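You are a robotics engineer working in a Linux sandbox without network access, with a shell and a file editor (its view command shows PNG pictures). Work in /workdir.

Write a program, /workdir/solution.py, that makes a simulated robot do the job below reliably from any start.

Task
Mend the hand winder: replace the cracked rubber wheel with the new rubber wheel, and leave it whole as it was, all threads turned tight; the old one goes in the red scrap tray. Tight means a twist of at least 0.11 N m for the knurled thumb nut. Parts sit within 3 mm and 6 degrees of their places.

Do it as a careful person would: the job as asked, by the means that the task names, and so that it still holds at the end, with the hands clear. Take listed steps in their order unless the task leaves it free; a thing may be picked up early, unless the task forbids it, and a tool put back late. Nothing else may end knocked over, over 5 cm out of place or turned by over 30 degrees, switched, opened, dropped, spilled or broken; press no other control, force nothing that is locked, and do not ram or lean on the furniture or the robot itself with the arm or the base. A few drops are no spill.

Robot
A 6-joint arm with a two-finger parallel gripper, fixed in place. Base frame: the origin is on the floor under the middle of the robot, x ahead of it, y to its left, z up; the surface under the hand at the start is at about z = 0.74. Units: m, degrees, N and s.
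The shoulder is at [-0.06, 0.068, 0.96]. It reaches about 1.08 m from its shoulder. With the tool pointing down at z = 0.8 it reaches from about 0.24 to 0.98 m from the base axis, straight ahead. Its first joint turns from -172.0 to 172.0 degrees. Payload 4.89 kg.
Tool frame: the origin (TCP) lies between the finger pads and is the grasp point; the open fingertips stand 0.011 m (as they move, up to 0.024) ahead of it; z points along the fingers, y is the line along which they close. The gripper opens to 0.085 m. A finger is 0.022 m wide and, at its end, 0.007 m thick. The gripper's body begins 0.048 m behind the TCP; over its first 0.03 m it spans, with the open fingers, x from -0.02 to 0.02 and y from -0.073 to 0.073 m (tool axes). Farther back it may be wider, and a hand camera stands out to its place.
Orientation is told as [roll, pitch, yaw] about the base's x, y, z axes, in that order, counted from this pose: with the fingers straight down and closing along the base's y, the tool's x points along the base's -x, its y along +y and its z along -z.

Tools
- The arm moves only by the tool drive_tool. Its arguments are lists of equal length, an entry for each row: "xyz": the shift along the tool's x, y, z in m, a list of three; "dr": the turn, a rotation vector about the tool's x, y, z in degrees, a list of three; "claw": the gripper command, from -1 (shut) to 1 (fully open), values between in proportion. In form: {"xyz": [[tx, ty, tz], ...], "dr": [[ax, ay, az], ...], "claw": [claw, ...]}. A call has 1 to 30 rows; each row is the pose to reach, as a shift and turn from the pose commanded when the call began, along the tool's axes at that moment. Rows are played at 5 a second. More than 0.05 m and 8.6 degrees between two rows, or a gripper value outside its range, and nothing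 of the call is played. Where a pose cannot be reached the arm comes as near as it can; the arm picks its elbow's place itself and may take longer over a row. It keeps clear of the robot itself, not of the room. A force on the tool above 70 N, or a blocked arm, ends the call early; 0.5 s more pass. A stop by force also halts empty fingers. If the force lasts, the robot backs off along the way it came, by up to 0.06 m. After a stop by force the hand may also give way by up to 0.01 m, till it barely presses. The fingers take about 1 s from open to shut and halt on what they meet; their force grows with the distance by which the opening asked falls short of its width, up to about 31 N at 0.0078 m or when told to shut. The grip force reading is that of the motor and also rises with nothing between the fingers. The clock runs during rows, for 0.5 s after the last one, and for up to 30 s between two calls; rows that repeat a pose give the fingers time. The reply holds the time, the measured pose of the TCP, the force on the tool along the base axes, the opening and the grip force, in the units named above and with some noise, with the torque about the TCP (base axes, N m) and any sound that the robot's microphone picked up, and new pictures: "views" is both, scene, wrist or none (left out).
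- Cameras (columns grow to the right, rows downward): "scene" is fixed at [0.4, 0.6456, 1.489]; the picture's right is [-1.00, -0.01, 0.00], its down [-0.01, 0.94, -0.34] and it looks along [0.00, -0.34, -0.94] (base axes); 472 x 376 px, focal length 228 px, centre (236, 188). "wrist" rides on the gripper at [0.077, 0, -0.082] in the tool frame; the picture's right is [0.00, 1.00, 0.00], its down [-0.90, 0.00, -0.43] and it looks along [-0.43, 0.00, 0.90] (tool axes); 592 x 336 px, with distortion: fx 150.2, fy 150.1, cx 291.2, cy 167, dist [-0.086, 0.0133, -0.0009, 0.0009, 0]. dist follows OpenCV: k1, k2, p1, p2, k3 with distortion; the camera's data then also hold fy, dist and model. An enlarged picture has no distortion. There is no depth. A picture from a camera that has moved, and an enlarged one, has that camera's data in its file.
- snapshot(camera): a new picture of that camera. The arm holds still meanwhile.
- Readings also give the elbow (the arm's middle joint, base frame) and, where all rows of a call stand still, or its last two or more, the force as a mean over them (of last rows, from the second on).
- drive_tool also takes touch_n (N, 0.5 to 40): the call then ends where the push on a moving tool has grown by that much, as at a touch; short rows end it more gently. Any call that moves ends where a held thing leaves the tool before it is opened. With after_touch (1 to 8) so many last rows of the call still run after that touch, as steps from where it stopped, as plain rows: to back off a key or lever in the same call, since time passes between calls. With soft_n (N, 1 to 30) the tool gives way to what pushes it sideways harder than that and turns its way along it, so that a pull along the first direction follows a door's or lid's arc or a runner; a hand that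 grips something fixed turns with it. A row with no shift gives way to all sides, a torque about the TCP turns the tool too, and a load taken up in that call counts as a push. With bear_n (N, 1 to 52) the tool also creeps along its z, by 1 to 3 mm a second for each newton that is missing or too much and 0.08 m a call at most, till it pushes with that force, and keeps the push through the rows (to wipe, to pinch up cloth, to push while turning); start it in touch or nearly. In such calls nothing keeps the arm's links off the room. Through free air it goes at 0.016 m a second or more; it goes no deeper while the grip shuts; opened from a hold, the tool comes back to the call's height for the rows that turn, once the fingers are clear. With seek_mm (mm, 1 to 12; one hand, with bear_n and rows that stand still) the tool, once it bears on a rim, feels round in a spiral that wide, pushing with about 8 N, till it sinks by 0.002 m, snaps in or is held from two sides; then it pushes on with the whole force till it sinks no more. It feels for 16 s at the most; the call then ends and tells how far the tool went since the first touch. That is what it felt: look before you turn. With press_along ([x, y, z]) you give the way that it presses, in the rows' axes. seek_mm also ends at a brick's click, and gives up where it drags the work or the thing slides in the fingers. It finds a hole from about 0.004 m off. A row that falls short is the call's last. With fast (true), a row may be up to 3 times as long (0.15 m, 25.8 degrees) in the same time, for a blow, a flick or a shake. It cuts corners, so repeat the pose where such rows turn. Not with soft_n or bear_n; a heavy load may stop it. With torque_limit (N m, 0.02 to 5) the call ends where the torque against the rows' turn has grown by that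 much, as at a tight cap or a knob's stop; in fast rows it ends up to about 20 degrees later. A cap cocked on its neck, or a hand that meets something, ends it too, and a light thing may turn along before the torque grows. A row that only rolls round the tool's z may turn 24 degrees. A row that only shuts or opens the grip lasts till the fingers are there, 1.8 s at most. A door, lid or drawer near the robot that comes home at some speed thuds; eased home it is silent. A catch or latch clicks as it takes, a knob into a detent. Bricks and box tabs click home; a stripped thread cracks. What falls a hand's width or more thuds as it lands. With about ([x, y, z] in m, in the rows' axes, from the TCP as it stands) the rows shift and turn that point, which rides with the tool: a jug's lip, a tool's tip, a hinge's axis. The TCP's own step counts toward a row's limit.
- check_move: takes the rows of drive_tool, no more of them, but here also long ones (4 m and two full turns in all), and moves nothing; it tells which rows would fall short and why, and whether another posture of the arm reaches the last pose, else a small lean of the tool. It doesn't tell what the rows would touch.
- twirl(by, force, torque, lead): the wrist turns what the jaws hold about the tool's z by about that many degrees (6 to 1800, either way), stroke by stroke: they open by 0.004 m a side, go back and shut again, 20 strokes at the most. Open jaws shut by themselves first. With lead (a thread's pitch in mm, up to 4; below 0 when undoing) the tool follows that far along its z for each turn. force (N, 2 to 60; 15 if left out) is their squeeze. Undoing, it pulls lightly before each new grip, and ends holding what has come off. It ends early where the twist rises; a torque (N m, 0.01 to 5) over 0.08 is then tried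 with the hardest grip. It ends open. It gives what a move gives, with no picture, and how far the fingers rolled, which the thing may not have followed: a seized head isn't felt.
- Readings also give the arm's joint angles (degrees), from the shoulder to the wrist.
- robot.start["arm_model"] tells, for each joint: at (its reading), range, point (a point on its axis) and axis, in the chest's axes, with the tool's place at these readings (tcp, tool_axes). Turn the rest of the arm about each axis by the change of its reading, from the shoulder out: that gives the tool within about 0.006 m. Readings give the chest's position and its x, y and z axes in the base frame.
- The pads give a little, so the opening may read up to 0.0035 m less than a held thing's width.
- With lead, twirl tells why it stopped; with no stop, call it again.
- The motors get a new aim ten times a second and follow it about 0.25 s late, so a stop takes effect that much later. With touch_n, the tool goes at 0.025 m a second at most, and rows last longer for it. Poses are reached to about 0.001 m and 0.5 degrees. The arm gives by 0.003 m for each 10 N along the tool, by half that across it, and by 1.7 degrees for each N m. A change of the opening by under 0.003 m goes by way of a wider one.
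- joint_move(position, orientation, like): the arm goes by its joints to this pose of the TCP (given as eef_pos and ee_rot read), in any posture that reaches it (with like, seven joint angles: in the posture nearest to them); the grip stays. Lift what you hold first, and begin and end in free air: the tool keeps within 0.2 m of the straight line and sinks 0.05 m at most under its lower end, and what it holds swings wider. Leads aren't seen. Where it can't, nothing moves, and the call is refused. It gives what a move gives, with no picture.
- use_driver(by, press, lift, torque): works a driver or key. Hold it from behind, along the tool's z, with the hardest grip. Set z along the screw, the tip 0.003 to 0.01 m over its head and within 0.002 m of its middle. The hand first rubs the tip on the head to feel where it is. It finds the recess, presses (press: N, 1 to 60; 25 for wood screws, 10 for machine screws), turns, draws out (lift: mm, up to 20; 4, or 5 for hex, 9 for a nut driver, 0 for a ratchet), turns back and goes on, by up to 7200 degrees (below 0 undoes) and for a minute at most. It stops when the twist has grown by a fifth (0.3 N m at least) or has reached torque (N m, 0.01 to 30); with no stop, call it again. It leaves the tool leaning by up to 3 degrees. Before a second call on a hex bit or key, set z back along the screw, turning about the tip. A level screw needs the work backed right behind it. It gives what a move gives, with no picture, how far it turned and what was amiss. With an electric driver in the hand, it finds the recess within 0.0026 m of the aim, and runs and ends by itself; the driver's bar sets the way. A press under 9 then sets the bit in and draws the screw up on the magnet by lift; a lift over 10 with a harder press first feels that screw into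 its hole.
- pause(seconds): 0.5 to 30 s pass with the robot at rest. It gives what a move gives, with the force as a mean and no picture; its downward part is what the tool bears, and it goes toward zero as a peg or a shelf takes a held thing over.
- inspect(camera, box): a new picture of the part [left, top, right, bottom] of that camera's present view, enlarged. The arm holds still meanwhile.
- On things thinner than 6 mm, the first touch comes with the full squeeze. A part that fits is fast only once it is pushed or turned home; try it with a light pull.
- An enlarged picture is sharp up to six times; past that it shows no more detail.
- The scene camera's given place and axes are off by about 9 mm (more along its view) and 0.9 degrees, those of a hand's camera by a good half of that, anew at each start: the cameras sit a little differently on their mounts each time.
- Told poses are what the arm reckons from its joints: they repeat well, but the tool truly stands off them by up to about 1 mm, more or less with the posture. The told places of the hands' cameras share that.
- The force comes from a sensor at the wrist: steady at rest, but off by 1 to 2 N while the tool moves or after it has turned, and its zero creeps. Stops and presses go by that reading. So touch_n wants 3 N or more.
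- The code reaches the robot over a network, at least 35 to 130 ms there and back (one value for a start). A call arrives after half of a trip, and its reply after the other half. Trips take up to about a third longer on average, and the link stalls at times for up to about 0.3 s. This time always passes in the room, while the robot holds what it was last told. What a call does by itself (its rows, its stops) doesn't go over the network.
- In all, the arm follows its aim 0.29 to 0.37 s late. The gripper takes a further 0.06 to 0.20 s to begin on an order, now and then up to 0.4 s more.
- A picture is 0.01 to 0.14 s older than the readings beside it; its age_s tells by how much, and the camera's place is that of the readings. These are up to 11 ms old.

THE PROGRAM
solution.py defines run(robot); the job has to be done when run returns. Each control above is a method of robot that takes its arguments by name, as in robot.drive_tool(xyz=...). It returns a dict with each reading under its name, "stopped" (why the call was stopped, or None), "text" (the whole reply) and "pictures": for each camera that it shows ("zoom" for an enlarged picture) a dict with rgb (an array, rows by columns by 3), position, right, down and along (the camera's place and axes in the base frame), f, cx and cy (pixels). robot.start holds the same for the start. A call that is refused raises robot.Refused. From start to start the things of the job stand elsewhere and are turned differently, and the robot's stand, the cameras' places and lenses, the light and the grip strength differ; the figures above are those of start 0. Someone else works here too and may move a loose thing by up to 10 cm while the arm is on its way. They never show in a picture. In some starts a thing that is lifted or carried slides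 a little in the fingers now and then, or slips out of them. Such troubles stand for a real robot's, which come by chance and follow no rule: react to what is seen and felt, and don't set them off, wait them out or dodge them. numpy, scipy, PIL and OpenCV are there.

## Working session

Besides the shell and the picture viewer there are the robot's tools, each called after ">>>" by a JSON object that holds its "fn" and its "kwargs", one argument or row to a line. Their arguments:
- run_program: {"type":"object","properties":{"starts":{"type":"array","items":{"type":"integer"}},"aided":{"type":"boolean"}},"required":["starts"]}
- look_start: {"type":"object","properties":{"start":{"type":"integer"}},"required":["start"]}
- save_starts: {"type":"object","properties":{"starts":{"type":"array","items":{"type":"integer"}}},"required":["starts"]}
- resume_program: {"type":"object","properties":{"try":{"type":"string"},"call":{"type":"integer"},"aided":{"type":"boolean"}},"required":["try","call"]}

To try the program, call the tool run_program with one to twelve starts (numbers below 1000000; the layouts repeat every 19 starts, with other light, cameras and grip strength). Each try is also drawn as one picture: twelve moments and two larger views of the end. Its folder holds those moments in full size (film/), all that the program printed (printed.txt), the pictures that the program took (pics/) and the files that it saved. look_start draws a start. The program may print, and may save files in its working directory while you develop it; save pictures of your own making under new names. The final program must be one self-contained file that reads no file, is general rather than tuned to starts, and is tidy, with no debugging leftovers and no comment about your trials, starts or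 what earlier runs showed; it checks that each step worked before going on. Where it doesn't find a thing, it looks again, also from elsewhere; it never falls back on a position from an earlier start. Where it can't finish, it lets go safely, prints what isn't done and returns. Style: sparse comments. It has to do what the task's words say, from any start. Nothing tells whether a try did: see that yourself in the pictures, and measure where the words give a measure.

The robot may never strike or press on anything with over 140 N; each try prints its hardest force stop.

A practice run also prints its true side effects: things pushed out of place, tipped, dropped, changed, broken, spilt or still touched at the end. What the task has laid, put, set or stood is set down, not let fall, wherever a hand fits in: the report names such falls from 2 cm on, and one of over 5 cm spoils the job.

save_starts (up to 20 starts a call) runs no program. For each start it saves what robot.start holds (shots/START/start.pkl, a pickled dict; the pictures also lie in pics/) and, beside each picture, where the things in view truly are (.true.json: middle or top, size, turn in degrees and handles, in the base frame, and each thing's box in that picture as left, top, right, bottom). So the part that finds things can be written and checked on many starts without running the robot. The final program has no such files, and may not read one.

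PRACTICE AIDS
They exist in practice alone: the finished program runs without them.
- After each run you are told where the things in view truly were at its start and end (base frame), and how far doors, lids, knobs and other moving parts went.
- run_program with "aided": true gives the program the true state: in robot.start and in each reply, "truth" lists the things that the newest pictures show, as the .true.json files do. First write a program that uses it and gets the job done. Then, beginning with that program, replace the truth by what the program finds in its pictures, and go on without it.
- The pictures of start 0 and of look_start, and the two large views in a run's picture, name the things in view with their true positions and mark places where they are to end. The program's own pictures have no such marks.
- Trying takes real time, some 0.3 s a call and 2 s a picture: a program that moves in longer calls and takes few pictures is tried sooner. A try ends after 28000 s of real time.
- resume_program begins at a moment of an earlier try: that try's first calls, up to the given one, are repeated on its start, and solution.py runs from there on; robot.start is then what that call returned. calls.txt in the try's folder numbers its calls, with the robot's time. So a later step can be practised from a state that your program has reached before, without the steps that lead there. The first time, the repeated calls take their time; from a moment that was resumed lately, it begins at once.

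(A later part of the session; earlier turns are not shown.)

```bash
cd /workdir; sed -n 1,620p dev/main.py
```

```text
"""Mends the hand winder: nut, bobbin and cracked wheel come off, new wheel, bobbin and nut go on."""
from collections import namedtuple
from functools import partial
from itertools import product

import cv2
import numpy as np
from scipy import ndimage
from scipy.optimize import least_squares
from scipy.signal import fftconvolve
from scipy.spatial.transform import Rotation

UP = np.array([0.0, 0.0, 1.0])
XY = np.array([1, 1j, 0])
FLAT = np.eye(3)
HAND_DOWN = np.diag([-1.0, 1.0, -1.0])
FULL_OPENING = 0.085
FINGERTIP = 0.024
ROUGH_TABLE = 0.74

# Heights over the table.
CRANK_TOP = 0.028
SPINDLE_TIP = 0.052
GLIDE = 0.055
HOVER = 0.112
OVERVIEW = 0.34

REACH_ALOFT = 0.80
LEANS = (0, 14, -14)
TIPPING_LEANS = (-35, 45)

CRANK_TO_SPINDLE = 0.065
TENSIONER = np.array([0.057, -0.027, 0.027])
PITCH = 0.001
TIGHT = 0.15
SURE = 0.55
TRAY_SURE = 0.42


class Unfinished(Exception):
    """The job cannot go on."""


class Retry(Exception):
    """A step went wrong in a way that another attempt can mend."""


def wrap(degrees):
    return (degrees + 180) % 360 - 180


def spin(vector):
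    return Rotation.from_rotvec(vector, degrees=True).as_matrix()


def spin_of(matrix):
    return Rotation.from_matrix(matrix).as_rotvec(degrees=True)


def hand_axes(yaw, lean):
    return spin(UP * yaw) @ spin([0, lean, 0]) @ HAND_DOWN


def bearing(vector):
    return np.degrees(np.arctan2(vector[1], vector[0]))


def apart(a, b):
    return np.linalg.norm((np.asarray(a) - b)[..., :2], axis=-1)


def level(point, z):
    return np.array([point[0], point[1], z])


def ramp(value, zero, one):
    return np.clip((value - zero) / (one - zero), 0, 1)


def lattice(half, res):
    n = int(round(half / res))
    y, x = np.mgrid[-n:n + 1, -n:n + 1] * res
    return np.stack([x, y, 0 * x], -1)


class View:
    """A picture with its camera's place and lens."""

    def __init__(self, picture, tool=FLAT, error=np.zeros(6)):
        self.picture, self.tool = picture, tool
        self.origin = picture["position"] + tool @ error[:3]
        self.axes = spin(tool @ error[3:]) @ np.array([picture[k] for k in ("right", "down", "along")]).T
        self.size = np.array(picture["rgb"].shape[1::-1])

    def corrected(self, error):
        return View(self.picture, self.tool, error)

    def project(self, points):
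        lens = self.picture
        local = (points - self.origin) @ self.axes
        depth = np.maximum(local[..., 2], 1e-4)
        x, y = local[..., 0] / depth, local[..., 1] / depth
        if lens.get("dist") is not None:
            k1, k2, p1, p2, k3 = lens["dist"]
            r = x * x + y * y
            gain = 1 + r * (k1 + r * (k2 + r * k3))
            x, y = (x * gain + 2 * p1 * x * y + p2 * (r + 2 * x * x),
                    y * gain + 2 * p2 * x * y + p1 * (r + 2 * y * y))
        pixels = np.stack([lens["cx"] + lens["f"] * x, lens["cy"] + lens.get("fy", lens["f"]) * y], -1)
        return np.clip(pixels, -1e4, 1e4)

    def shows(self, pixels):
        return ((pixels > 1) & (pixels < self.size - 1)).all(-1)

    def sample(self, points):
        pixels = self.project(points)
        rgb = cv2.remap(np.float32(self.picture["rgb"]), np.float32(pixels - 0.5), None,
                        cv2.INTER_LINEAR, borderMode=cv2.BORDER_REPLICATE)
        return rgb, self.shows(pixels)

    def slide(self, point, z):
        """Where the line of sight through a point has the height z."""
        ray = point - self.origin
        return self.origin + ray * (z - self.origin[2]) / ray[..., 2:]


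class Plan:
    """A view redrawn to scale on a plane, where round faces show as true circles."""

    def __init__(self, view, centre, half, res, axes=FLAT):
        self.points = lattice(half, res) @ axes.T + centre
        self.view, self.res = view, res
        rgb, self.seen = view.sample(self.points)
        blur = max(0.7, 0.0004 / res)
        self.log = np.log(cv2.GaussianBlur(rgb, (0, 0), blur) + 12)
        self.red, self.yellow = np.moveaxis(-np.diff(self.log), -1, 0)
        self.warm = self.red + self.yellow
        slope = blur * (cv2.Sobel(self.log, -1, 1, 0) + 1j * cv2.Sobel(self.log, -1, 0, 1))
        energy = (abs(slope) ** 2).sum(-1)
        self.busy = energy / (energy + 0.15)
        self.grain = (slope ** 2).sum(-1) / (energy + 0.15) * self.seen

    def ring(self, field, inner, outer, fold=0):
        """The mean of a field, or its fold-times repeating part, on a ring round each point."""
        x, y, _ = np.moveaxis(lattice(outer + self.res, self.res), -1, 0)
        r = np.hypot(x, y)
        kernel = np.clip(np.minimum(r - inner, outer - r) / self.res + 0.5, 0, 1)
        kernel /= kernel.sum()
        if fold:
            kernel = kernel * np.exp(-1j * fold * np.arctan2(y, x))
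        return fftconvolve(field, kernel, "same")

    def edge(self, radius):
        """How fully a circle round each point follows an edge, from 0 to 1."""
        return np.maximum(self.ring(self.grain, radius - self.res / 2, radius + self.res / 2, 2).real, 0)

    def best(self, score):
        score = np.where(self.seen, score, 0)
        j, i = np.unravel_index(score.argmax(), score.shape)
        near = np.s_[max(j - 5, 0):j + 6, max(i - 5, 0):i + 6]
        weight = np.maximum(score[near] - 0.8 * score[j, i], 0)[..., None] + 1e-9
        return score[j, i], (self.points[near] * weight).sum((0, 1)) / weight.sum()


def redness(plan):
    return ramp(plan.red - np.maximum(plan.yellow, 0), 0.1, 0.3) * plan.seen


def blueness(plan):
    return ramp(plan.warm + plan.yellow, -0.1, -0.25) * plan.seen


def woodness(plan):
    likely = plan.seen & (plan.red > 0.08) & (plan.yellow > 0.2) & (plan.red < 1.3 * plan.yellow)
    if not likely.any():
        return likely
    hue = (plan.red + 1j * plan.yellow) / (np.median(plan.red[likely]) + 1j * np.median(plan.yellow[likely]))
    return plan.seen & (hue.real > 0.68) & (abs(hue.imag) < 0.22)


def crank_score(plan):
    red = np.exp(plan.log[..., 0]) * ramp(plan.red - np.maximum(plan.yellow, 0), 0, 0.6)
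    holes = abs(plan.ring(red, 0.020, 0.033, 5)) / (plan.ring(red, 0.020, 0.033) + 2)
    disc = plan.ring(redness(plan), 0.010, 0.042) - plan.ring(redness(plan), 0.046, 0.052)
    return ramp(holes, 0.1, 0.6) * ramp(disc, 0, 0.35) * np.sqrt(plan.edge(0.0435))


def nut_score(plan):
    plain = ramp(plan.ring(plan.busy, 0.0058, 0.0102), 0.6, 0.2)
    grey = ramp(abs(plan.ring(plan.warm, 0.005, 0.011) - 0.15), 0.55, 0.3)
    return np.sqrt(plan.edge(0.0130) * plan.edge(0.0035)) * plain * grey


def bobbin_score(plan):
    spread = np.sqrt(abs(plan.ring(plan.red ** 2, 0.007, 0.010) - plan.ring(plan.red, 0.007, 0.010) ** 2))
    windows = abs(plan.ring(plan.red, 0.007, 0.010, 6)) / (spread + 0.02)
    return 1.5 * windows * plan.edge(0.0125) ** 0.25


def hub_score(plan):
    return plan.edge(0.0089) * ramp(plan.edge(0.0034), -0.2, 0.5)


def new_wheel_score(plan):
    step = plan.ring(plan.log[..., 0], 0.0045, 0.008) - plan.ring(plan.log[..., 0], 0.0102, 0.0132)
    black = ramp(abs(plan.ring(plan.warm, 0.0105, 0.0132) - 0.1), 0.42, 0.25)
    return hub_score(plan) * ramp(step, 0.2, 0.5) * black


def old_wheel_score(plan):
    brown = ramp(plan.ring(plan.warm, 0.0105, 0.0132), 0.25, 0.42)
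    return hub_score(plan) * brown * ramp(bobbin_score(plan), 0.6, 0.4)


# seat: its top over the table when in place; hold: the TCP over its top when gripped.
Part = namedtuple("Part", "name width height seat hold score")
NUT = Part("thumb nut", 0.026, 0.015, 0.056, 0.012, nut_score)
BOBBIN = Part("bobbin", 0.025, 0.0117, 0.0408, 0.0135, bobbin_score)
OLD_WHEEL = Part("cracked wheel", 0.030, 0.012, 0.029, 0.0135, old_wheel_score)
NEW_WHEEL = Part("new wheel", 0.030, 0.012, 0.029, 0.0135, new_wheel_score)

Tray = namedtuple("Tray", "length width height colour")
SCRAP = Tray(0.110, 0.090, 0.024, redness)
SPARES = Tray(0.100, 0.085, 0.016, blueness)
TRAY_FLOOR = 0.004

Grasp = namedtuple("Grasp", "yaw lean opening")


def detect(view, part, near, half=0.03, res=0.0003, axes=FLAT, where=None):
    plan = Plan(view, near, half, res, axes)
    return plan.best(part.score(plan) * (where(plan.points) if where else 1))


def shows_boss(view, top):
    """Whether the nut lies with its underside up."""
    return Plan(view, top, 0.011, 0.0003).edge(0.0068).max() > 0.4


def tray_inset(tray, centre, yaw, points):
    """How far inside a tray's outline these points lie."""
    return ([tray.length / 2, tray.width / 2] - abs((points - centre) @ spin(UP * yaw))[..., :2]).min(-1)


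def fit_tray(view, tray, near):
    plan = Plan(view, near + UP * tray.height / 2, 0.4, 0.003)
    colour = tray.colour(plan)
    evidence = colour * (plan.ring(colour, 0.1, 0.14) < 0.25) - woodness(plan)
    offsets = lattice(tray.length * 0.7, plan.res)
    fits = []
    for yaw in range(0, 180, 4):
        kernel = np.clip(tray_inset(tray, 0, yaw, offsets) / plan.res + 0.5, 0, 1)
        score = fftconvolve(evidence, kernel / kernel.sum(), "same")
        fits.append((score.max(), yaw, plan.points.reshape(-1, 3)[score.argmax()]))
    score, yaw, centre = max(fits)
    return score, level(centre, near[2]), yaw


class Change:
    """What is new between two plans of the bench made from the same pose, known things left out."""

    def __init__(self, before, now, known):
        self.plan = now
        self.seen = ndimage.binary_erosion(now.seen & before.seen, iterations=4)
        shift = now.log - before.log
        shift -= np.median(shift[self.seen], 0)
        # Hue and sharp detail count, soft shadows don't.
        shade = shift.mean(-1)
        hue = np.linalg.norm(shift - shade[..., None], axis=-1)
        self.amount = ramp(hue + abs(shade - cv2.GaussianBlur(shade, (0, 0), 2.5)), 0.06, 0.25) * self.seen
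        for top in known:
            self.amount[abs(self.offsets(top)) < 0.018] = 0

    def offsets(self, top):
        """Each point of the plan as x + iy from where a part with this top shows in it."""
        points = self.plan.points
        return (points - self.plan.view.slide(top - UP * 0.005, points[0, 0, 2])) @ XY

    def rules_out(self, top):
        near = self.seen & (abs(self.offsets(top)) < 0.016)
        return near.any() and self.amount[near].mean() < 0.12

    def patch(self, where):
        """The score and place of the patch that is most like a part in size."""
        score = self.plan.ring(self.amount, 0, 0.013) - 1.5 * self.plan.ring(self.amount, 0.022, 0.034)
        return self.plan.best(score * where)

    def lengthwise(self, top):
        """The bearing along which a part on its rim looks longest; None if it looks round."""
        offsets = self.offsets(top)
        weight = self.amount * (abs(offsets) < 0.018)
        stretch = (weight * offsets ** 2).sum() / ((weight * abs(offsets) ** 2).sum() + 1e-9)
        return np.degrees(np.angle(stretch)) / 2 if abs(stretch) > 0.08 else None


class Arm:
    """Moves the hand in base coordinates and keeps track of the commanded pose."""

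    def __init__(self, robot):
        self.robot, self.reading = robot, robot.start
        self.base = np.add(robot.start["chest position"], robot.start["arm_model"]["point"][0])
        self.aim = self.position, self.axes
        self.opening = FULL_OPENING
        self.lean = 0
        self.held, self.span = None, 0

    @property
    def position(self):
        return np.array(self.reading["eef_pos"])

    @property
    def axes(self):
        return Rotation.from_euler("xyz", self.reading["ee_rot"], degrees=True).as_matrix() @ HAND_DOWN

    @property
    def yaw(self):
        """The hand's yaw, counted on past 180 degrees as the wrist joint does."""
        joints = self.reading["joint angles"]
        rough = joints[0] - joints[-1]
        return rough + wrap(self.reading["ee_rot"][2] - rough)

    def play(self, shifts, turns, **options):
        """Plays rows in the tool's axes; false if they were cut short."""
        self.reading = self.robot.drive_tool(
            xyz=np.array(shifts, float).tolist(), dr=np.array(turns, float).tolist(),
            claw=[2 * self.opening / FULL_OPENING - 1] * len(shifts), **options)
        stop = self.reading["stopped"] or ""
        done = not stop and not any(key.startswith("out of reach") for key in self.reading)
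        if done and "bear_n" not in options:
            self.aim = self.aim[0] + self.aim[1] @ shifts[-1], self.aim[1] @ spin(turns[-1])
        else:
            self.aim = self.position, self.axes
        if self.held and ("left the tool" in stop or self.reading["width"] < self.span - 0.005):
            part, self.held = self.held, None
            raise Retry(f"the {part.name} left the fingers")
        return done

    def stay(self, rows=2, **options):
        return self.play(np.zeros((rows, 3)), np.zeros((rows, 3)), **options)

    def move(self, goal, yaw=None, step=0.025, altitude=None, **options):
        """Goes straight to a pose, or at the altitude given for each point; false if something stopped it."""
        start, first = self.aim[0], np.array([self.yaw, self.reading["ee_rot"][1]])
        swing = [self.yaw if yaw is None else yaw, self.lean] - first
        count = int(max(np.linalg.norm(goal - start) / step, np.linalg.norm(swing) / 7.5)) + 1
        for shares in np.array_split(np.r_[np.arange(1, count + 1) / count, 1], count // 22 + 1):
            points = start + np.outer(shares, goal - start)
            if altitude:
                points[:, 2] = altitude(points)
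            origin, axes = self.aim
            turns = [spin_of(axes.T @ hand_axes(*(first + s * swing))) for s in shares]
            if not self.play((points - origin) @ axes, turns, **options):
                return False
        # Rows are relative, so the reckoned aim is drawn toward the reading to keep it from drifting.
        origin, axes = self.aim
        self.aim = (origin + self.position) / 2, axes @ spin(spin_of(axes.T @ self.axes) / 2)
        return True

    def go(self, goal, yaw=None, **options):
        if not self.move(goal, yaw, **options):
            raise Retry("the hand was stopped on its way")

    def roll(self, yaw, goal=None, step=20, **options):
        """Turns the hand on the spot, then shifts it to a goal close by."""
        swing = self.yaw - yaw
        legs = int(abs(swing) // 178) + 1
        angles = np.linspace(0, swing / legs, int(abs(swing) / legs / step) + 2)[1:]
        for _ in range(legs):
            shift = 0 * UP if goal is None else (goal - self.aim[0]) @ self.aim[1]
            if not self.play([0 * UP] * len(angles) + [shift] * 2,
                             np.outer([*angles, angles[-1], angles[-1]], UP), **options):
                return False
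        return True

    def open(self, opening):
        self.held, self.opening = None, opening
        self.stay()

    def grip(self, part, anyhow=False):
        """Grips a part by its rim or, if allowed, by its faces; the span shows that nothing else is caught."""
        self.open(0 if anyhow else part.width - 0.009)
        self.stay(1)
        self.span = self.reading["width"]
        sizes, slack = ((part.width, part.height), 0.006) if anyhow else ((part.width,), 0.0035)
        if not any(size - slack < self.span < size + 0.0022 for size in sizes):
            raise Retry(f"the fingers missed the {part.name}")
        self.held = part

    def twist(self, readings):
        values = []
        for _ in range(readings):
            self.stay(1)
            values.append(self.reading["ft_torque"][2])
        return np.mean(values)


class Eyes:
    """Takes pictures, corrected for how the wrist camera really sits on its mount."""

    def __init__(self, robot, arm):
        self.robot, self.arm = robot, arm
        self.error = np.zeros(6)
        self.first = robot.start["pictures"]
        self.mount = (self.first["wrist"]["position"] - arm.position) @ View(self.first["wrist"]).axes
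        self.slant = arm.axes.T @ View(self.first["wrist"]).axes

    def view(self, picture, camera):
        if camera != "wrist":
            return View(picture)
        # Placing the camera by the hand's own reading keeps sight and motion in one frame.
        position = self.arm.position + View(picture).axes @ self.mount
        return View(dict(picture, position=position), self.arm.axes, self.error)

    def expected(self, camera):
        """The camera as it stands now, without taking a picture."""
        picture = dict(self.first[camera])
        if camera == "wrist":
            picture.update(zip(("right", "down", "along"), (self.arm.axes @ self.slant).T))
        return self.view(picture, camera)

    def wide(self, camera="wrist"):
        return self.view(self.robot.snapshot(camera=camera)["pictures"][camera], camera)

    def zoom(self, centre, half, camera="wrist"):
        view = self.expected(camera)
        pixels = view.project(centre + lattice(half, half).reshape(-1, 3))
        low = np.clip(pixels.min(0), 0, view.size - 24)
        high = np.clip(pixels.max(0), low + 24, view.size)
        reply = self.robot.inspect(camera=camera, box=[int(v) for v in (*low, *high)])
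        return self.view(reply["pictures"]["zoom"], camera)

    def calibrate(self, sightings, height, doubt):
        """Fits the mount error and the place of one point seen from several poses."""
        pixels = [view.project(point) for view, point in sightings]

        def misfit(x):
            terms = [x[:3] / 0.005, x[3:6] / 0.6, [(x[8] - height) / doubt]]
            for (view, _), pixel in zip(sightings, pixels):
                terms.append((view.corrected(x[:6]).project(x[6:]) - pixel) / view.picture["f"] / 0.0012)
            return np.concatenate(terms)

        x = least_squares(misfit, np.r_[self.error, sightings[-1][1]], x_scale="jac").x
        self.error = x[:6]
        return x[6:]


class Bench:
    """What stands where on the table, and how much room that leaves the hand."""

    HALF, RES = 0.6, 0.004
    # Crank wheel, its handle, spindle, collar, reel and tensioner: along, across, top, radius.
    FITTINGS = ((-CRANK_TO_SPINDLE, 0, CRANK_TOP, 0.051), (-0.099, 0, 0.066, 0.009), (0, 0, NUT.seat, 0.003),
                (0, 0, 0.017, 0.007), (0.065, 0.014, 0.07, 0.016), (*TENSIONER, 0.009))
    # Body, back, knuckles, camera and wrist as balls: ahead, sideways, up, radius.
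    HAND = np.array([[0, 0, 0.11, 0.04], [0.04, 0, 0.1, 0.022], [0, 0.05, 0.08, 0.02], [0, -0.05, 0.08, 0.02],
                     [-0.085, 0, 0.1, 0.025], [0, 0, 0.3, 0.04]])
    # A finger at several heights over its tip: height, half width, thickness.
    FINGER = np.array([[0.004, 0.011, 0.008], [0.007, 0.011, 0.0125], [0.02, 0.011, 0.0135],
                       [0.03, 0.011, 0.016], [0.045, 0.018, 0.033], [0.08, 0.02, 0.045]])
    # The forearm ends this far from the wrist, outward and to the left.
    FOREARM, FOREARM_RADIUS = -0.13 - 0.125j, 0.06

    def __init__(self, base, spindle, heading, facing, mounted):
        self.base, self.spindle, self.heading, self.table = base, spindle, heading, spindle[2]
        self.mounted = mounted
        self.points = lattice(self.HALF, self.RES) + spindle
        self.depth = (self.points @ spin(UP * facing))[..., 0]
        self.bare, self.low = np.zeros((2, *self.depth.shape), bool)
        self.room, self.arm_room = np.zeros((2, *self.depth.shape))
        self.trays, self.loose = {}, {}

    def winder_height(self, points):
        local = (points - self.spindle) @ spin(UP * self.heading)
        along, across = abs(local[..., 0] + 0.014), abs(local[..., 1])
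        height = np.maximum(0.012 * ((along < 0.104) & (across < 0.046)), 0.004 * ((along < 0.125) & (across < 0.011)))
        for u, v, top, radius in (*self.FITTINGS, *[(0, 0, part.seat, part.width / 2) for part in self.mounted]):
            height = np.maximum(height, top * (apart(local, [u, v, 0]) < radius))
        return height

    def height(self, points, without=None):
        """How high the known low things stand over the table at these points."""
        height = self.winder_height(points)
        for tray, (centre, yaw) in self.trays.items():
            inset = tray_inset(tray, centre, yaw, points)
            height = np.maximum(height, np.where(inset > 0.004, TRAY_FLOOR, tray.height) * (inset > 0))
        for part, top in self.loose.items():
            if part is not without:
                height = np.maximum(height, (top[2] - self.table) * (apart(points, top) < part.width / 2))
        return height

    def note(self, view):
        """Adds a wide view to the map; returns the trays that it shows."""
        shown = []
        for tray in (SCRAP, SPARES):
            score, centre, yaw = fit_tray(view, tray, level(view.origin, self.table))
            if score > TRAY_SURE:
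                self.trays[tray] = centre, yaw
                shown.append(tray)
        self.bare |= ndimage.binary_opening(woodness(Plan(view, self.spindle, self.HALF, self.RES)), iterations=2)
        self.low |= self.bare | ndimage.binary_dilation(self.height(self.points) > 0, iterations=4)
        tall = ndimage.binary_opening(~self.low, np.ones((11, 11)))
        self.room = self.distance_to(tall)
        front = np.percentile(self.depth[self.low], 2)
        self.arm_room = self.distance_to(tall & (self.depth > front + 0.06))
        return shown

    def distance_to(self, things):
        return (ndimage.distance_transform_edt(~things) - ndimage.distance_transform_edt(things)) * self.RES

    def lookup(self, field, places):
        """The values of a map at places given as x + iy."""
        cells = (places - self.points[0, 0] @ XY) / self.RES
        return ndimage.map_coordinates(field, [cells.imag, cells.real], order=1, mode="nearest")

    def crowding(self, points, yaws, lean=0):
        """How far the hand, at hovering height or lower, intrudes on the margin round tall things."""
        offsets = self.HAND[:, :3] @ spin([0, lean, 0]).T @ XY * np.exp(1j * np.radians(yaws))[..., None]
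        balls = (points @ XY)[..., None] + offsets
        outward = balls[..., -1:] - self.base @ XY
        forearm = balls[..., -1:] + self.FOREARM * outward / abs(outward)
        gaps = np.concatenate([self.lookup(self.room, balls) - self.HAND[:, 3],
                               self.lookup(self.arm_room, forearm) - self.FOREARM_RADIUS], -1)
        return np.interp(gaps, [-0.1, 0, 0.012, 0.022, 0.04], [9, 1, 0.5, 0.1, 0]).sum(-1)

    def others(self, part):
        return [top for other, top in self.loose.items() if other is not part]

    def may_hold(self, part, view, points):
        """Rules out other parts, the wheel-like tensioner and all that is not table, such as the leaflet."""
        taken = np.any([apart(points, place) < 0.01 for place in (self.spindle, *self.others(part))], 0)
        tensioner = self.spindle + spin(UP * self.heading) @ TENSIONER
        taken |= apart(view.slide(points, tensioner[2]), tensioner) < 0.009
        regions, _ = ndimage.label(self.room > -0.008)
        table = regions == regions[len(regions) // 2, len(regions) // 2]
        return (self.lookup(1.0 * table, points @ XY) > 0.5) & ~taken

    def skyline(self, points):
        """The height over the table that the fingertips must clear at these points."""
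        offsets = lattice(0.09, 0.003).reshape(-1, 3)
        around = points[..., None, :] + offsets
        height = np.maximum(self.height(around), 0.075 * (self.lookup(self.room, around @ XY) < 0))
        return (height - 1.5 * np.maximum(apart(offsets, 0) - 0.04, 0)).max(-1)

    def turning_point(self, start, first, goal, last):
        """The place between two poses at which to turn the hand, so that it passes tall things widely."""
        vias = np.vstack([goal, start, (lattice(0.2, 0.025) + (start + goal) / 2).reshape(-1, 3)])
        shares = np.linspace(0, 1, 20)[:, None]
        cost = self.crowding(vias, first + shares * (last - first)).mean(0) * abs(last - first) / 200
        for end, yaw in ((start, first), (goal, last)):
            cost += apart(vias, end) * (1 + 4 * self.crowding(end + shares[..., None] * (vias - end), yaw).mean(0))
        cost[2:] += 0.02
        return vias[cost.argmin()]

    def finger_room(self, part, top, yaws, lean, opening):
        """The gap between the open fingers and the low things round a part, for each yaw."""
        offsets = lattice(0.07, 0.0015).reshape(-1, 3)
        over = self.height(top + offsets, part) - (top[2] + part.hold - FINGERTIP - self.table)
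        near = (over > -0.001) & (apart(offsets, 0) > part.width / 2)
        local = offsets[near] @ XY * np.exp(-1j * np.radians(yaws))[:, None]
        slant = np.tan(np.radians(lean)) * over[near] / 2
        heights, half_widths, thicknesses = self.FINGER.T
        breadth = np.interp(over[near], heights, half_widths) + abs(slant)
        reach = np.interp(over[near], heights, thicknesses) + opening / 2
        return np.maximum(abs(local.real - slant) - breadth, abs(local.imag) - reach).min(1, initial=1)

    def roomiest(self, part, top):
        """The point over a part, near its middle, that keeps a finger's breadth from the things beside it."""
        around = top + lattice(0.03, 0.0015).reshape(-1, 3)
        beside = around[self.height(around, part) > top[2] - part.height + 0.005 - self.table]
        aims = around[apart(around, top) < 0.009]
        gap = apart(aims[:, None], beside).min(1, initial=0.015)
        return aims[(gap - 0.3 * apart(aims, top)).argmax()]

    def free(self):
        return self.distance_to(~ndimage.binary_closing(self.bare) | (self.height(self.points) > 0))

    def parking_place(self, near):
        free = self.free()
        merit = 8 * np.minimum(free, 0.05) + 4 * np.minimum(self.room, 0.14) - apart(self.points, near)
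        merit -= 0.3 * np.min([self.crowding(self.points, yaw) for yaw in range(0, 360, 90)], 0)
        best = np.unravel_index(merit.argmax(), merit.shape)
        if free[best] < 0.03:
            raise Unfinished("no free place on the table")
        return self.points[best]

    def tipping_place(self):
        """A place and a yaw at which the hand can lean far to both sides."""
        free = self.free()
        spots = self.points[::5, ::5][free[::5, ::5] > min(0.04, free.max() / 2)]
        yaws = bearing((spots - self.base).T)[:, None] + np.arange(-105, 106, 15)
        spots = spots[:, None]
        cost = sum(self.crowding(spots, yaws, lean) for lean in TIPPING_LEANS)
        cost += 15 * (apart(spots, self.base) - 0.58) ** 2 + apart(spots, self.spindle)
        for ahead in np.arange(-0.15, 0.16, 0.03):
            cost += 3 * ramp(self.lookup(free, spots @ XY + ahead * np.exp(1j * np.radians(yaws))), 0.05, 0) ** 2
        spot, turn = np.unravel_index(cost.argmin(), cost.shape)
        return spots[spot, 0], yaws[spot, turn]


class Job:
    def __init__(self, robot):
        self.arm = Arm(robot)
        self.eyes = Eyes(robot, self.arm)
        self.table = ROUGH_TABLE
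        self.bench = self.spindle = self.facing = self.before = self.spare = None
        self.mounted = [OLD_WHEEL, BOBBIN, NUT]
        self.blocked, self.sightings = [], {}

    # Getting about

    def altitude(self, points):
        """An empty hand travels over all low things; a part is carried as low as they allow."""
        if not self.arm.held:
            return self.table + HOVER
        return self.table + np.maximum(self.bench.skyline(points) + FINGERTIP + 0.012, GLIDE)

    def rise(self):
        """Draws the hand back along its own axis and sets it upright."""
        arm = self.arm
        climb = self.altitude(arm.position) - arm.aim[0][2]
```

```bash
cd /workdir; sed -n 620,1229p dev/main.py | head -330
```

```text
        climb = self.altitude(arm.position) - arm.aim[0][2]
        if arm.lean:
            back = -arm.axes[:, 2]
            arm.move(arm.aim[0] + back * max(climb, 0) / back[2], step=0.012)
            arm.lean = 0
            arm.go(arm.aim[0] + level(back, 0) * HOVER, step=0.015, altitude=self.altitude)
        elif climb > 0.003:
            arm.go(arm.aim[0] + UP * climb, step=0.012)

    def soar(self):
        self.rise()
        if self.arm.position[2] < self.table + OVERVIEW - 0.01:
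            self.arm.go(self.in_reach(level(self.arm.position, self.table + OVERVIEW), 0), step=0.03)

    def in_reach(self, point, least):
        radius = apart(point, self.arm.base)
        return level(self.arm.base + (point - self.arm.base) * np.clip(radius, least, REACH_ALOFT) / radius, point[2])

    def fly(self, goal, yaw):
        """Moves above everything, on a way that keeps its distance from the robot's own body."""
        arm = self.arm
        self.soar()
        start, goal, first = arm.position, level(goal, self.table + OVERVIEW), arm.yaw
        least = min(apart(start, arm.base), apart(goal, arm.base), 0.45)
        for share in np.linspace(0, 1, int(apart(start, goal) / 0.15) + 2)[1:]:
            arm.go(self.in_reach(start + share * (goal - start), least), first + share * (yaw - first))

    def hover(self, goal, yaw):
        """Brings the hand to its travelling height over a point, feeling its way where room is short."""
        arm = self.arm
        goal = level(goal, self.altitude(goal))
        wary = {"touch_n": 8} if self.bench.crowding(goal, yaw) > 0.1 else {}
        course = {"step": 0.015 if arm.held else 0.025, "altitude": self.altitude}
        self.rise()
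        if arm.position[2] > self.table + HOVER + 0.02:
            self.fly(goal, yaw)
            arm.go(goal, yaw, **wary)
            return
        if arm.position[2] > self.altitude(arm.position) + 0.01:
            arm.go(level(arm.position, self.altitude(arm.position)))
        if abs(yaw - arm.yaw) > 10 or apart(arm.position, goal) > 0.02:
            via = self.bench.turning_point(arm.position, arm.yaw, goal, yaw)
            if apart(via, arm.position) > 0.002:
                arm.go(via, **course, **wary)
            if abs(yaw - arm.yaw) > 3:
                arm.roll(yaw)
        if abs(yaw - arm.yaw) > 1 or apart(arm.position, goal) > 0.001:
            arm.go(goal, yaw, **course, **wary)

    def hover_at_spindle(self):
        """Stands over the spindle with the fingers across the winder, clear of crank and reel."""
        self.hover(self.spindle, self.facing + np.copysign(90, self.arm.yaw - self.facing))

    def on_spindle(self, height):
        return self.spindle + UP * height

    def approach(self, top, grasp):
        """Brings the hand to its travelling height, pointing at the top of a part."""
        back = -hand_axes(grasp.yaw, grasp.lean)[:, 2]
        goal = top + back * (self.altitude(top) - top[2]) / back[2]
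        self.hover(goal + back * HOVER, grasp.yaw)
        if grasp.lean:
            self.arm.lean = grasp.lean
            self.arm.go(goal, touch_n=8)

    def failed_at(self, top):
        return [grasp for place, grasp in self.blocked if apart(place, top) < 0.01]

    def grasp_for(self, part, top, leans=(0,), lengthwise=None):
        """The grasp that leaves the most room for taking or leaving a part here."""
        yaws = bearing(top - self.arm.base) - 10 + np.arange(-150, 151, 3.0)
        yaws = np.r_[np.clip(self.arm.yaw, yaws[0], yaws[-1]), yaws]
        choices = []
        for lean, (slack, bonus) in product(leans, ((0.014, 0.3), (0.007, 0))):
            gap = self.bench.finger_room(part, top, yaws, lean, part.width + slack)
            cost = (np.interp(gap, [-0.03, 0, 0.001, 0.004, 0.012], [300, 20, 6, 1, 0]) - bonus + abs(lean) / 14
                    + 3 * self.bench.crowding(top, yaws, lean) + abs(yaws - self.arm.yaw) / 900)
            if lengthwise is not None:
                cost += np.interp(abs(wrap(2 * (yaws - lengthwise)) / 2), [0, 25, 50, 78, 90], [0, 1, 14, 14, 5])
            for failed in self.failed_at(top):
                cost += 8 * ramp(abs(wrap(yaws - failed.yaw)), 45, 10) * (failed.lean == lean)
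            choices.append((cost.min(), Grasp(yaws[cost.argmin()], lean, part.width + slack)))
        return min(choices)[1]

    # Finding things

    def spot_crank(self, camera):
        plan = Plan(self.eyes.wide(camera), level(self.arm.base, self.table + CRANK_TOP), 1.05, 0.005)
        patches = plan.ring(redness(plan), 0, 0.04) - plan.ring(redness(plan), 0.08, 0.12)
        best = 0, None
        for _ in range(4):
            share, place = plan.best(patches)
            if share < 0.05 or best[0] > SURE:
                break
            patches[apart(plan.points, place) < 0.1] = 0
            close = Plan(self.eyes.zoom(place, 0.16, camera), place, 0.2, 0.0012)
            best = max(best, close.best(crank_score(close)), key=lambda found: found[0])
        return best

    def toward_robot(self, point, distance):
        radius = apart(point, self.arm.base)
        return self.arm.base + (point - self.arm.base) * max(radius - distance, 0.42) / radius

    def find_winder(self):
        """Returns a view from above with the tops of the nut and of the crank wheel in it."""
        arm = self.arm
        self.soar()
        for glance in (0, 0, 60, -60, 0, 120, -120, 0, 30, -30):
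            score, crank = self.spot_crank("wrist")
            if score > SURE and apart(crank, arm.position) < 0.16:
                view = self.eyes.zoom(crank, 0.09)
                plan = Plan(view, level(crank, self.table + NUT.seat), 0.1, 0.0005)
                score, nut = plan.best(nut_score(plan) * (abs(apart(plan.points, crank) - CRANK_TO_SPINDLE) < 0.008))
                if score > 0.4:
                    return view, nut, crank
                self.fly(crank, bearing(crank - arm.base) + glance)
                continue
            if score < 0.3:
                score, crank = self.spot_crank("scene")
            if score > 0.3:
                goal, glance = self.toward_robot(crank, 0.12), glance if apart(crank, arm.position) < 0.16 else 0
            else:
                plan = Plan(self.eyes.wide(), level(arm.base, self.table), 0.8, 0.01)
                wood = plan.points[ndimage.binary_opening(woodness(plan), iterations=5)]
                goal = self.toward_robot(np.median(wood, 0), 0) if len(wood) else arm.position
            self.fly(goal, bearing(goal - arm.base) + glance)
        raise Unfinished("the winder was not found")

    def measure_winder(self):
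        """Fixes the spindle's place and the camera's mount by viewing the nut from all round and touching it."""
        arm, eyes = self.arm, self.eyes
        view, nut, crank = self.find_winder()
        heading, outward = bearing(nut - crank), bearing(nut - arm.base)
        self.facing = outward + (heading - outward) % 180 - 90
        sightings, overviews = [(view, nut)], [eyes.wide()]
        height, doubt = nut[2], 0.006
        self.fly(nut, self.facing)
        overviews.append(eyes.wide())
        for over, turn in ((0.15, 0), (0.056, 0), (0.056, 90), (0.056, -90)):
            if turn:
                arm.roll(self.facing + turn)
            else:
                arm.go(nut + UP * over, self.facing)
            view = eyes.zoom(nut, 0.03)
            score, seen = detect(view, NUT, nut)
            if score > 0.4:
                sightings.append((view, seen))
                nut = eyes.calibrate(sightings, height, doubt)
            if arm.opening:
                arm.open(0)
        if len(sightings) < 4:
            raise Retry("the nut was not seen from all sides")
        arm.go(nut + UP * (FINGERTIP + 0.012), touch_n=4)
        if arm.move(nut + UP * (FINGERTIP - 0.012), step=0.001, touch_n=4):
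            raise Retry("the nut was not felt where it was seen")
        height = arm.position[2] - FINGERTIP
        arm.go(level(nut, height + FINGERTIP + 0.008))
        arm.open(NUT.width + 0.012)
        nut = eyes.calibrate(sightings, height, 0.0003)
        arm.go(nut + UP * NUT.hold, touch_n=5)
        views = [view.corrected(eyes.error) for view, _ in sightings] + [eyes.zoom(nut, 0.022)]
        nut = eyes.calibrate([(view, detect(view, NUT, nut, 0.02, 0.0002)[1]) for view in views], height, 0.0003)
        self.spindle = nut - UP * NUT.seat
        self.table = self.spindle[2]
        self.bench = Bench(arm.base, self.spindle, heading, self.facing, self.mounted)
        for view in overviews:
            self.bench.note(view.corrected(eyes.error))

    def top_on_spindle(self, part):
        """How high over the table the top of a part on the spindle is; None if it isn't there."""
        seat = self.on_spindle(part.seat)
        view = self.eyes.zoom(seat + UP * 0.004, 0.028)
        for lift in (0, 0.005, 0.012, 0.02):
            score, seen = detect(view, part, seat + UP * lift, 0.022, 0.00025)
            reach = apart(seat, view.origin) / apart(seen, view.origin)
            top = view.origin + reach * (seen - view.origin)
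            if score > 0.45 and apart(top, seat) < 0.002 and abs(top[2] - seen[2]) < 0.0045:
                return top[2] - self.table
        return None

    def rests(self, part, view, seen):
        """The top of a loose part, given the line of sight and what it lies on."""
        for support in (CRANK_TOP, 0.012, TRAY_FLOOR, 0):
            top = view.slide(seen, self.table + support + part.height)
            if not support or self.bench.height(top, part) == support:
                return top

    def survey(self):
        """Views the bench from always the same pose."""
        middle = level(self.toward_robot(self.spindle, 0.1), self.table + 0.01)
        self.rise()
        self.arm.open(FULL_OPENING)
        self.fly(middle, self.facing)
        return Plan(self.eyes.zoom(middle, 0.3), middle, 0.36, 0.0015)

    def change(self, part):
        known = [self.on_spindle(OLD_WHEEL.seat), self.on_spindle(NUT.seat), self.spare, *self.bench.others(part)]
        return Change(self.before, self.survey(), known)

    def find_face(self, part, near, radius, change):
        """Looks for the face of a loose part from where the hand is, in ever wider circles."""
        tiles = lattice(0.4, 0.2).reshape(-1, 3)
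        tiles = tiles[np.argsort(apart(tiles, 0))] + level(near, self.table + part.height)
        wide = self.eyes.wide()
        self.bench.note(wide)
        best = SURE
        for tile in tiles[(apart(tiles, near) < radius) & wide.shows(wide.project(tiles))]:
            view = self.eyes.zoom(tile, 0.12)
            score, seen = detect(view, part, tile, 0.125, 0.0006, where=partial(self.bench.may_hold, part, view))
            top = self.rests(part, view, seen)
            score += 0.15 * (apart(top, near) < 0.006)
            if score > best and not (change and change.rules_out(top) and apart(top, self.spare) > 0.02):
                best, self.bench.loose[part], self.sightings[part] = score, top, (view, top)
            if best > 0.75:
                break
        return best > SURE

    def find_patch(self, part, near, radius, change, least):
        """Finds a part whose face cannot be seen, as a small patch that was not there at first."""
        if change is None:
            return False
        view, points = change.plan.view, change.plan.points
        score, seen = change.patch(self.bench.may_hold(part, view, points) & (apart(points, near) < radius))
        if score > least:
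            self.bench.loose[part] = self.rests(part, view, seen)
        return score > least

    def search(self, part, near):
        """Looks for a loose part from above, from several places if need be."""
        self.sightings.pop(part, None)
        change = None if self.spare is None else self.change(part)
        if self.find_face(part, near, 0.3, change) or self.find_patch(part, near, 0.4, change, 0.5):
            return
        for lookout, turn, radius in ((near, 0, 0.3), (self.toward_robot(self.spindle, 0.2), 0, 0.45),
                                      (self.spindle, 80, 0.3), (self.toward_robot(self.spindle, 0.1), -80, 0.6)):
            self.fly(lookout, self.facing + turn)
            if self.find_face(part, near, radius, change):
                return
        if not (self.find_patch(part, near, 0.3, change, 0.35) or self.find_patch(part, near, 0.15, change, 0.2)):
            raise Unfinished(f"the {part.name} was not found")

    def find_spare(self, part):
        self.before = self.survey()
        self.search(part, self.arm.position)
        self.spare = self.bench.loose[part]

    def look_at(self, part):
        """Updates the place of a loose part under the hand; false if it does not lie there face up."""
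        near = self.bench.loose[part]
        view = self.eyes.zoom(near, 0.04)
        score, seen = detect(view, part, near, 0.045, 0.0004, where=partial(self.bench.may_hold, part, view))
        if score < SURE or (part is NUT and shows_boss(view, seen)):
            return False
        top = self.rests(part, view, seen)
        # A part may lie on something unknown; the line of sight from above then tells its height.
        if part in self.sightings:
            above, point = self.sightings[part]
            heights = np.r_[top[2], self.table + part.height + np.arange(0, 0.03, 0.001)][:, None]
            misses = apart(view.slide(seen, heights), above.slide(point, heights))
            if misses[0] > 0.0035 and misses.min() < 0.0012:
                top = view.slide(seen, heights[misses.argmin()])
        self.bench.loose[part] = top
        return True

    # Handling parts

    def grip_point(self, part, top):
        back = -hand_axes(self.arm.yaw, self.arm.lean)[:, 2]
        return top + back * part.hold + UP * 0.0043 * apart(back, 0)

    def pick_up(self, part):
        arm, loose = self.arm, self.bench.loose
        for _ in range(6):
            planned = loose[part]
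            grasp = self.grasp_for(part, planned, LEANS)
            arm.open(grasp.opening)
            self.blocked.append((planned, grasp))
            self.approach(planned, grasp)
            self.blocked.pop()
            if not self.look_at(part):
                self.search(part, planned)
                if apart(loose[part], planned) < 0.012:
                    self.set_right(part)
            elif len(self.failed_at(loose[part])) > 2:
                self.set_right(part)
            elif apart(loose[part], planned) < 0.003:
                break
        else:
            raise Retry(f"the {part.name} was not where it had been seen")
        goal = self.grip_point(part, loose[part])
        arm.move(goal, grasp.yaw, step=0.005, touch_n=5)
        if arm.position[2] > goal[2] + 0.004:
            self.blocked.append((planned, grasp))
            raise Retry(f"the fingers met something over the {part.name}")
        arm.grip(part)
        del loose[part]
        # A part taken at a slant is set down in the open and taken again upright.
        if grasp.lean:
            self.set_aside(part, grasp.lean)
            self.pick_up(part)

    def set_right(self, part):
        """Takes a part that lies askew into the open and tips it over until it lies face up."""
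        arm, top = self.arm, self.bench.loose[part]
        aim = self.bench.roomiest(part, top)
        grasp = self.grasp_for(part, aim, LEANS, self.change(part).lengthwise(top))
        arm.open(grasp.opening)
        self.blocked.append((top, grasp))
        self.approach(aim, grasp)
        arm.move(self.grip_point(part, aim), step=0.004, touch_n=4)
        arm.grip(part, anyhow=True)
        del self.bench.loose[part]
        spot, yaw = self.bench.tipping_place()
        turn = np.copysign(90, bearing(spot - arm.base) - yaw) if arm.span < 0.018 else 0
        aside = spin(UP * (yaw + turn - grasp.yaw)) @ (aim - top)
        top, opening = spot + UP * part.height, part.width + 0.016
        self.hover(top + aside, yaw + turn)
        self.lower(part, top + aside, opening)
        if turn:
            self.hover(top, yaw)
        arm.go(top + UP * 0.025, step=0.005, touch_n=5)
        for _ in range(5):
            if self.look_at(part):
                return
            arm.lean = TIPPING_LEANS[0]
            arm.go(self.grip_point(part, top) + UP * 0.008)
            arm.move(self.grip_point(part, top), step=0.002, touch_n=4)
            arm.grip(part)
            arm.go(arm.position + UP * 0.012, step=0.006)
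            arm.lean = TIPPING_LEANS[1]
```

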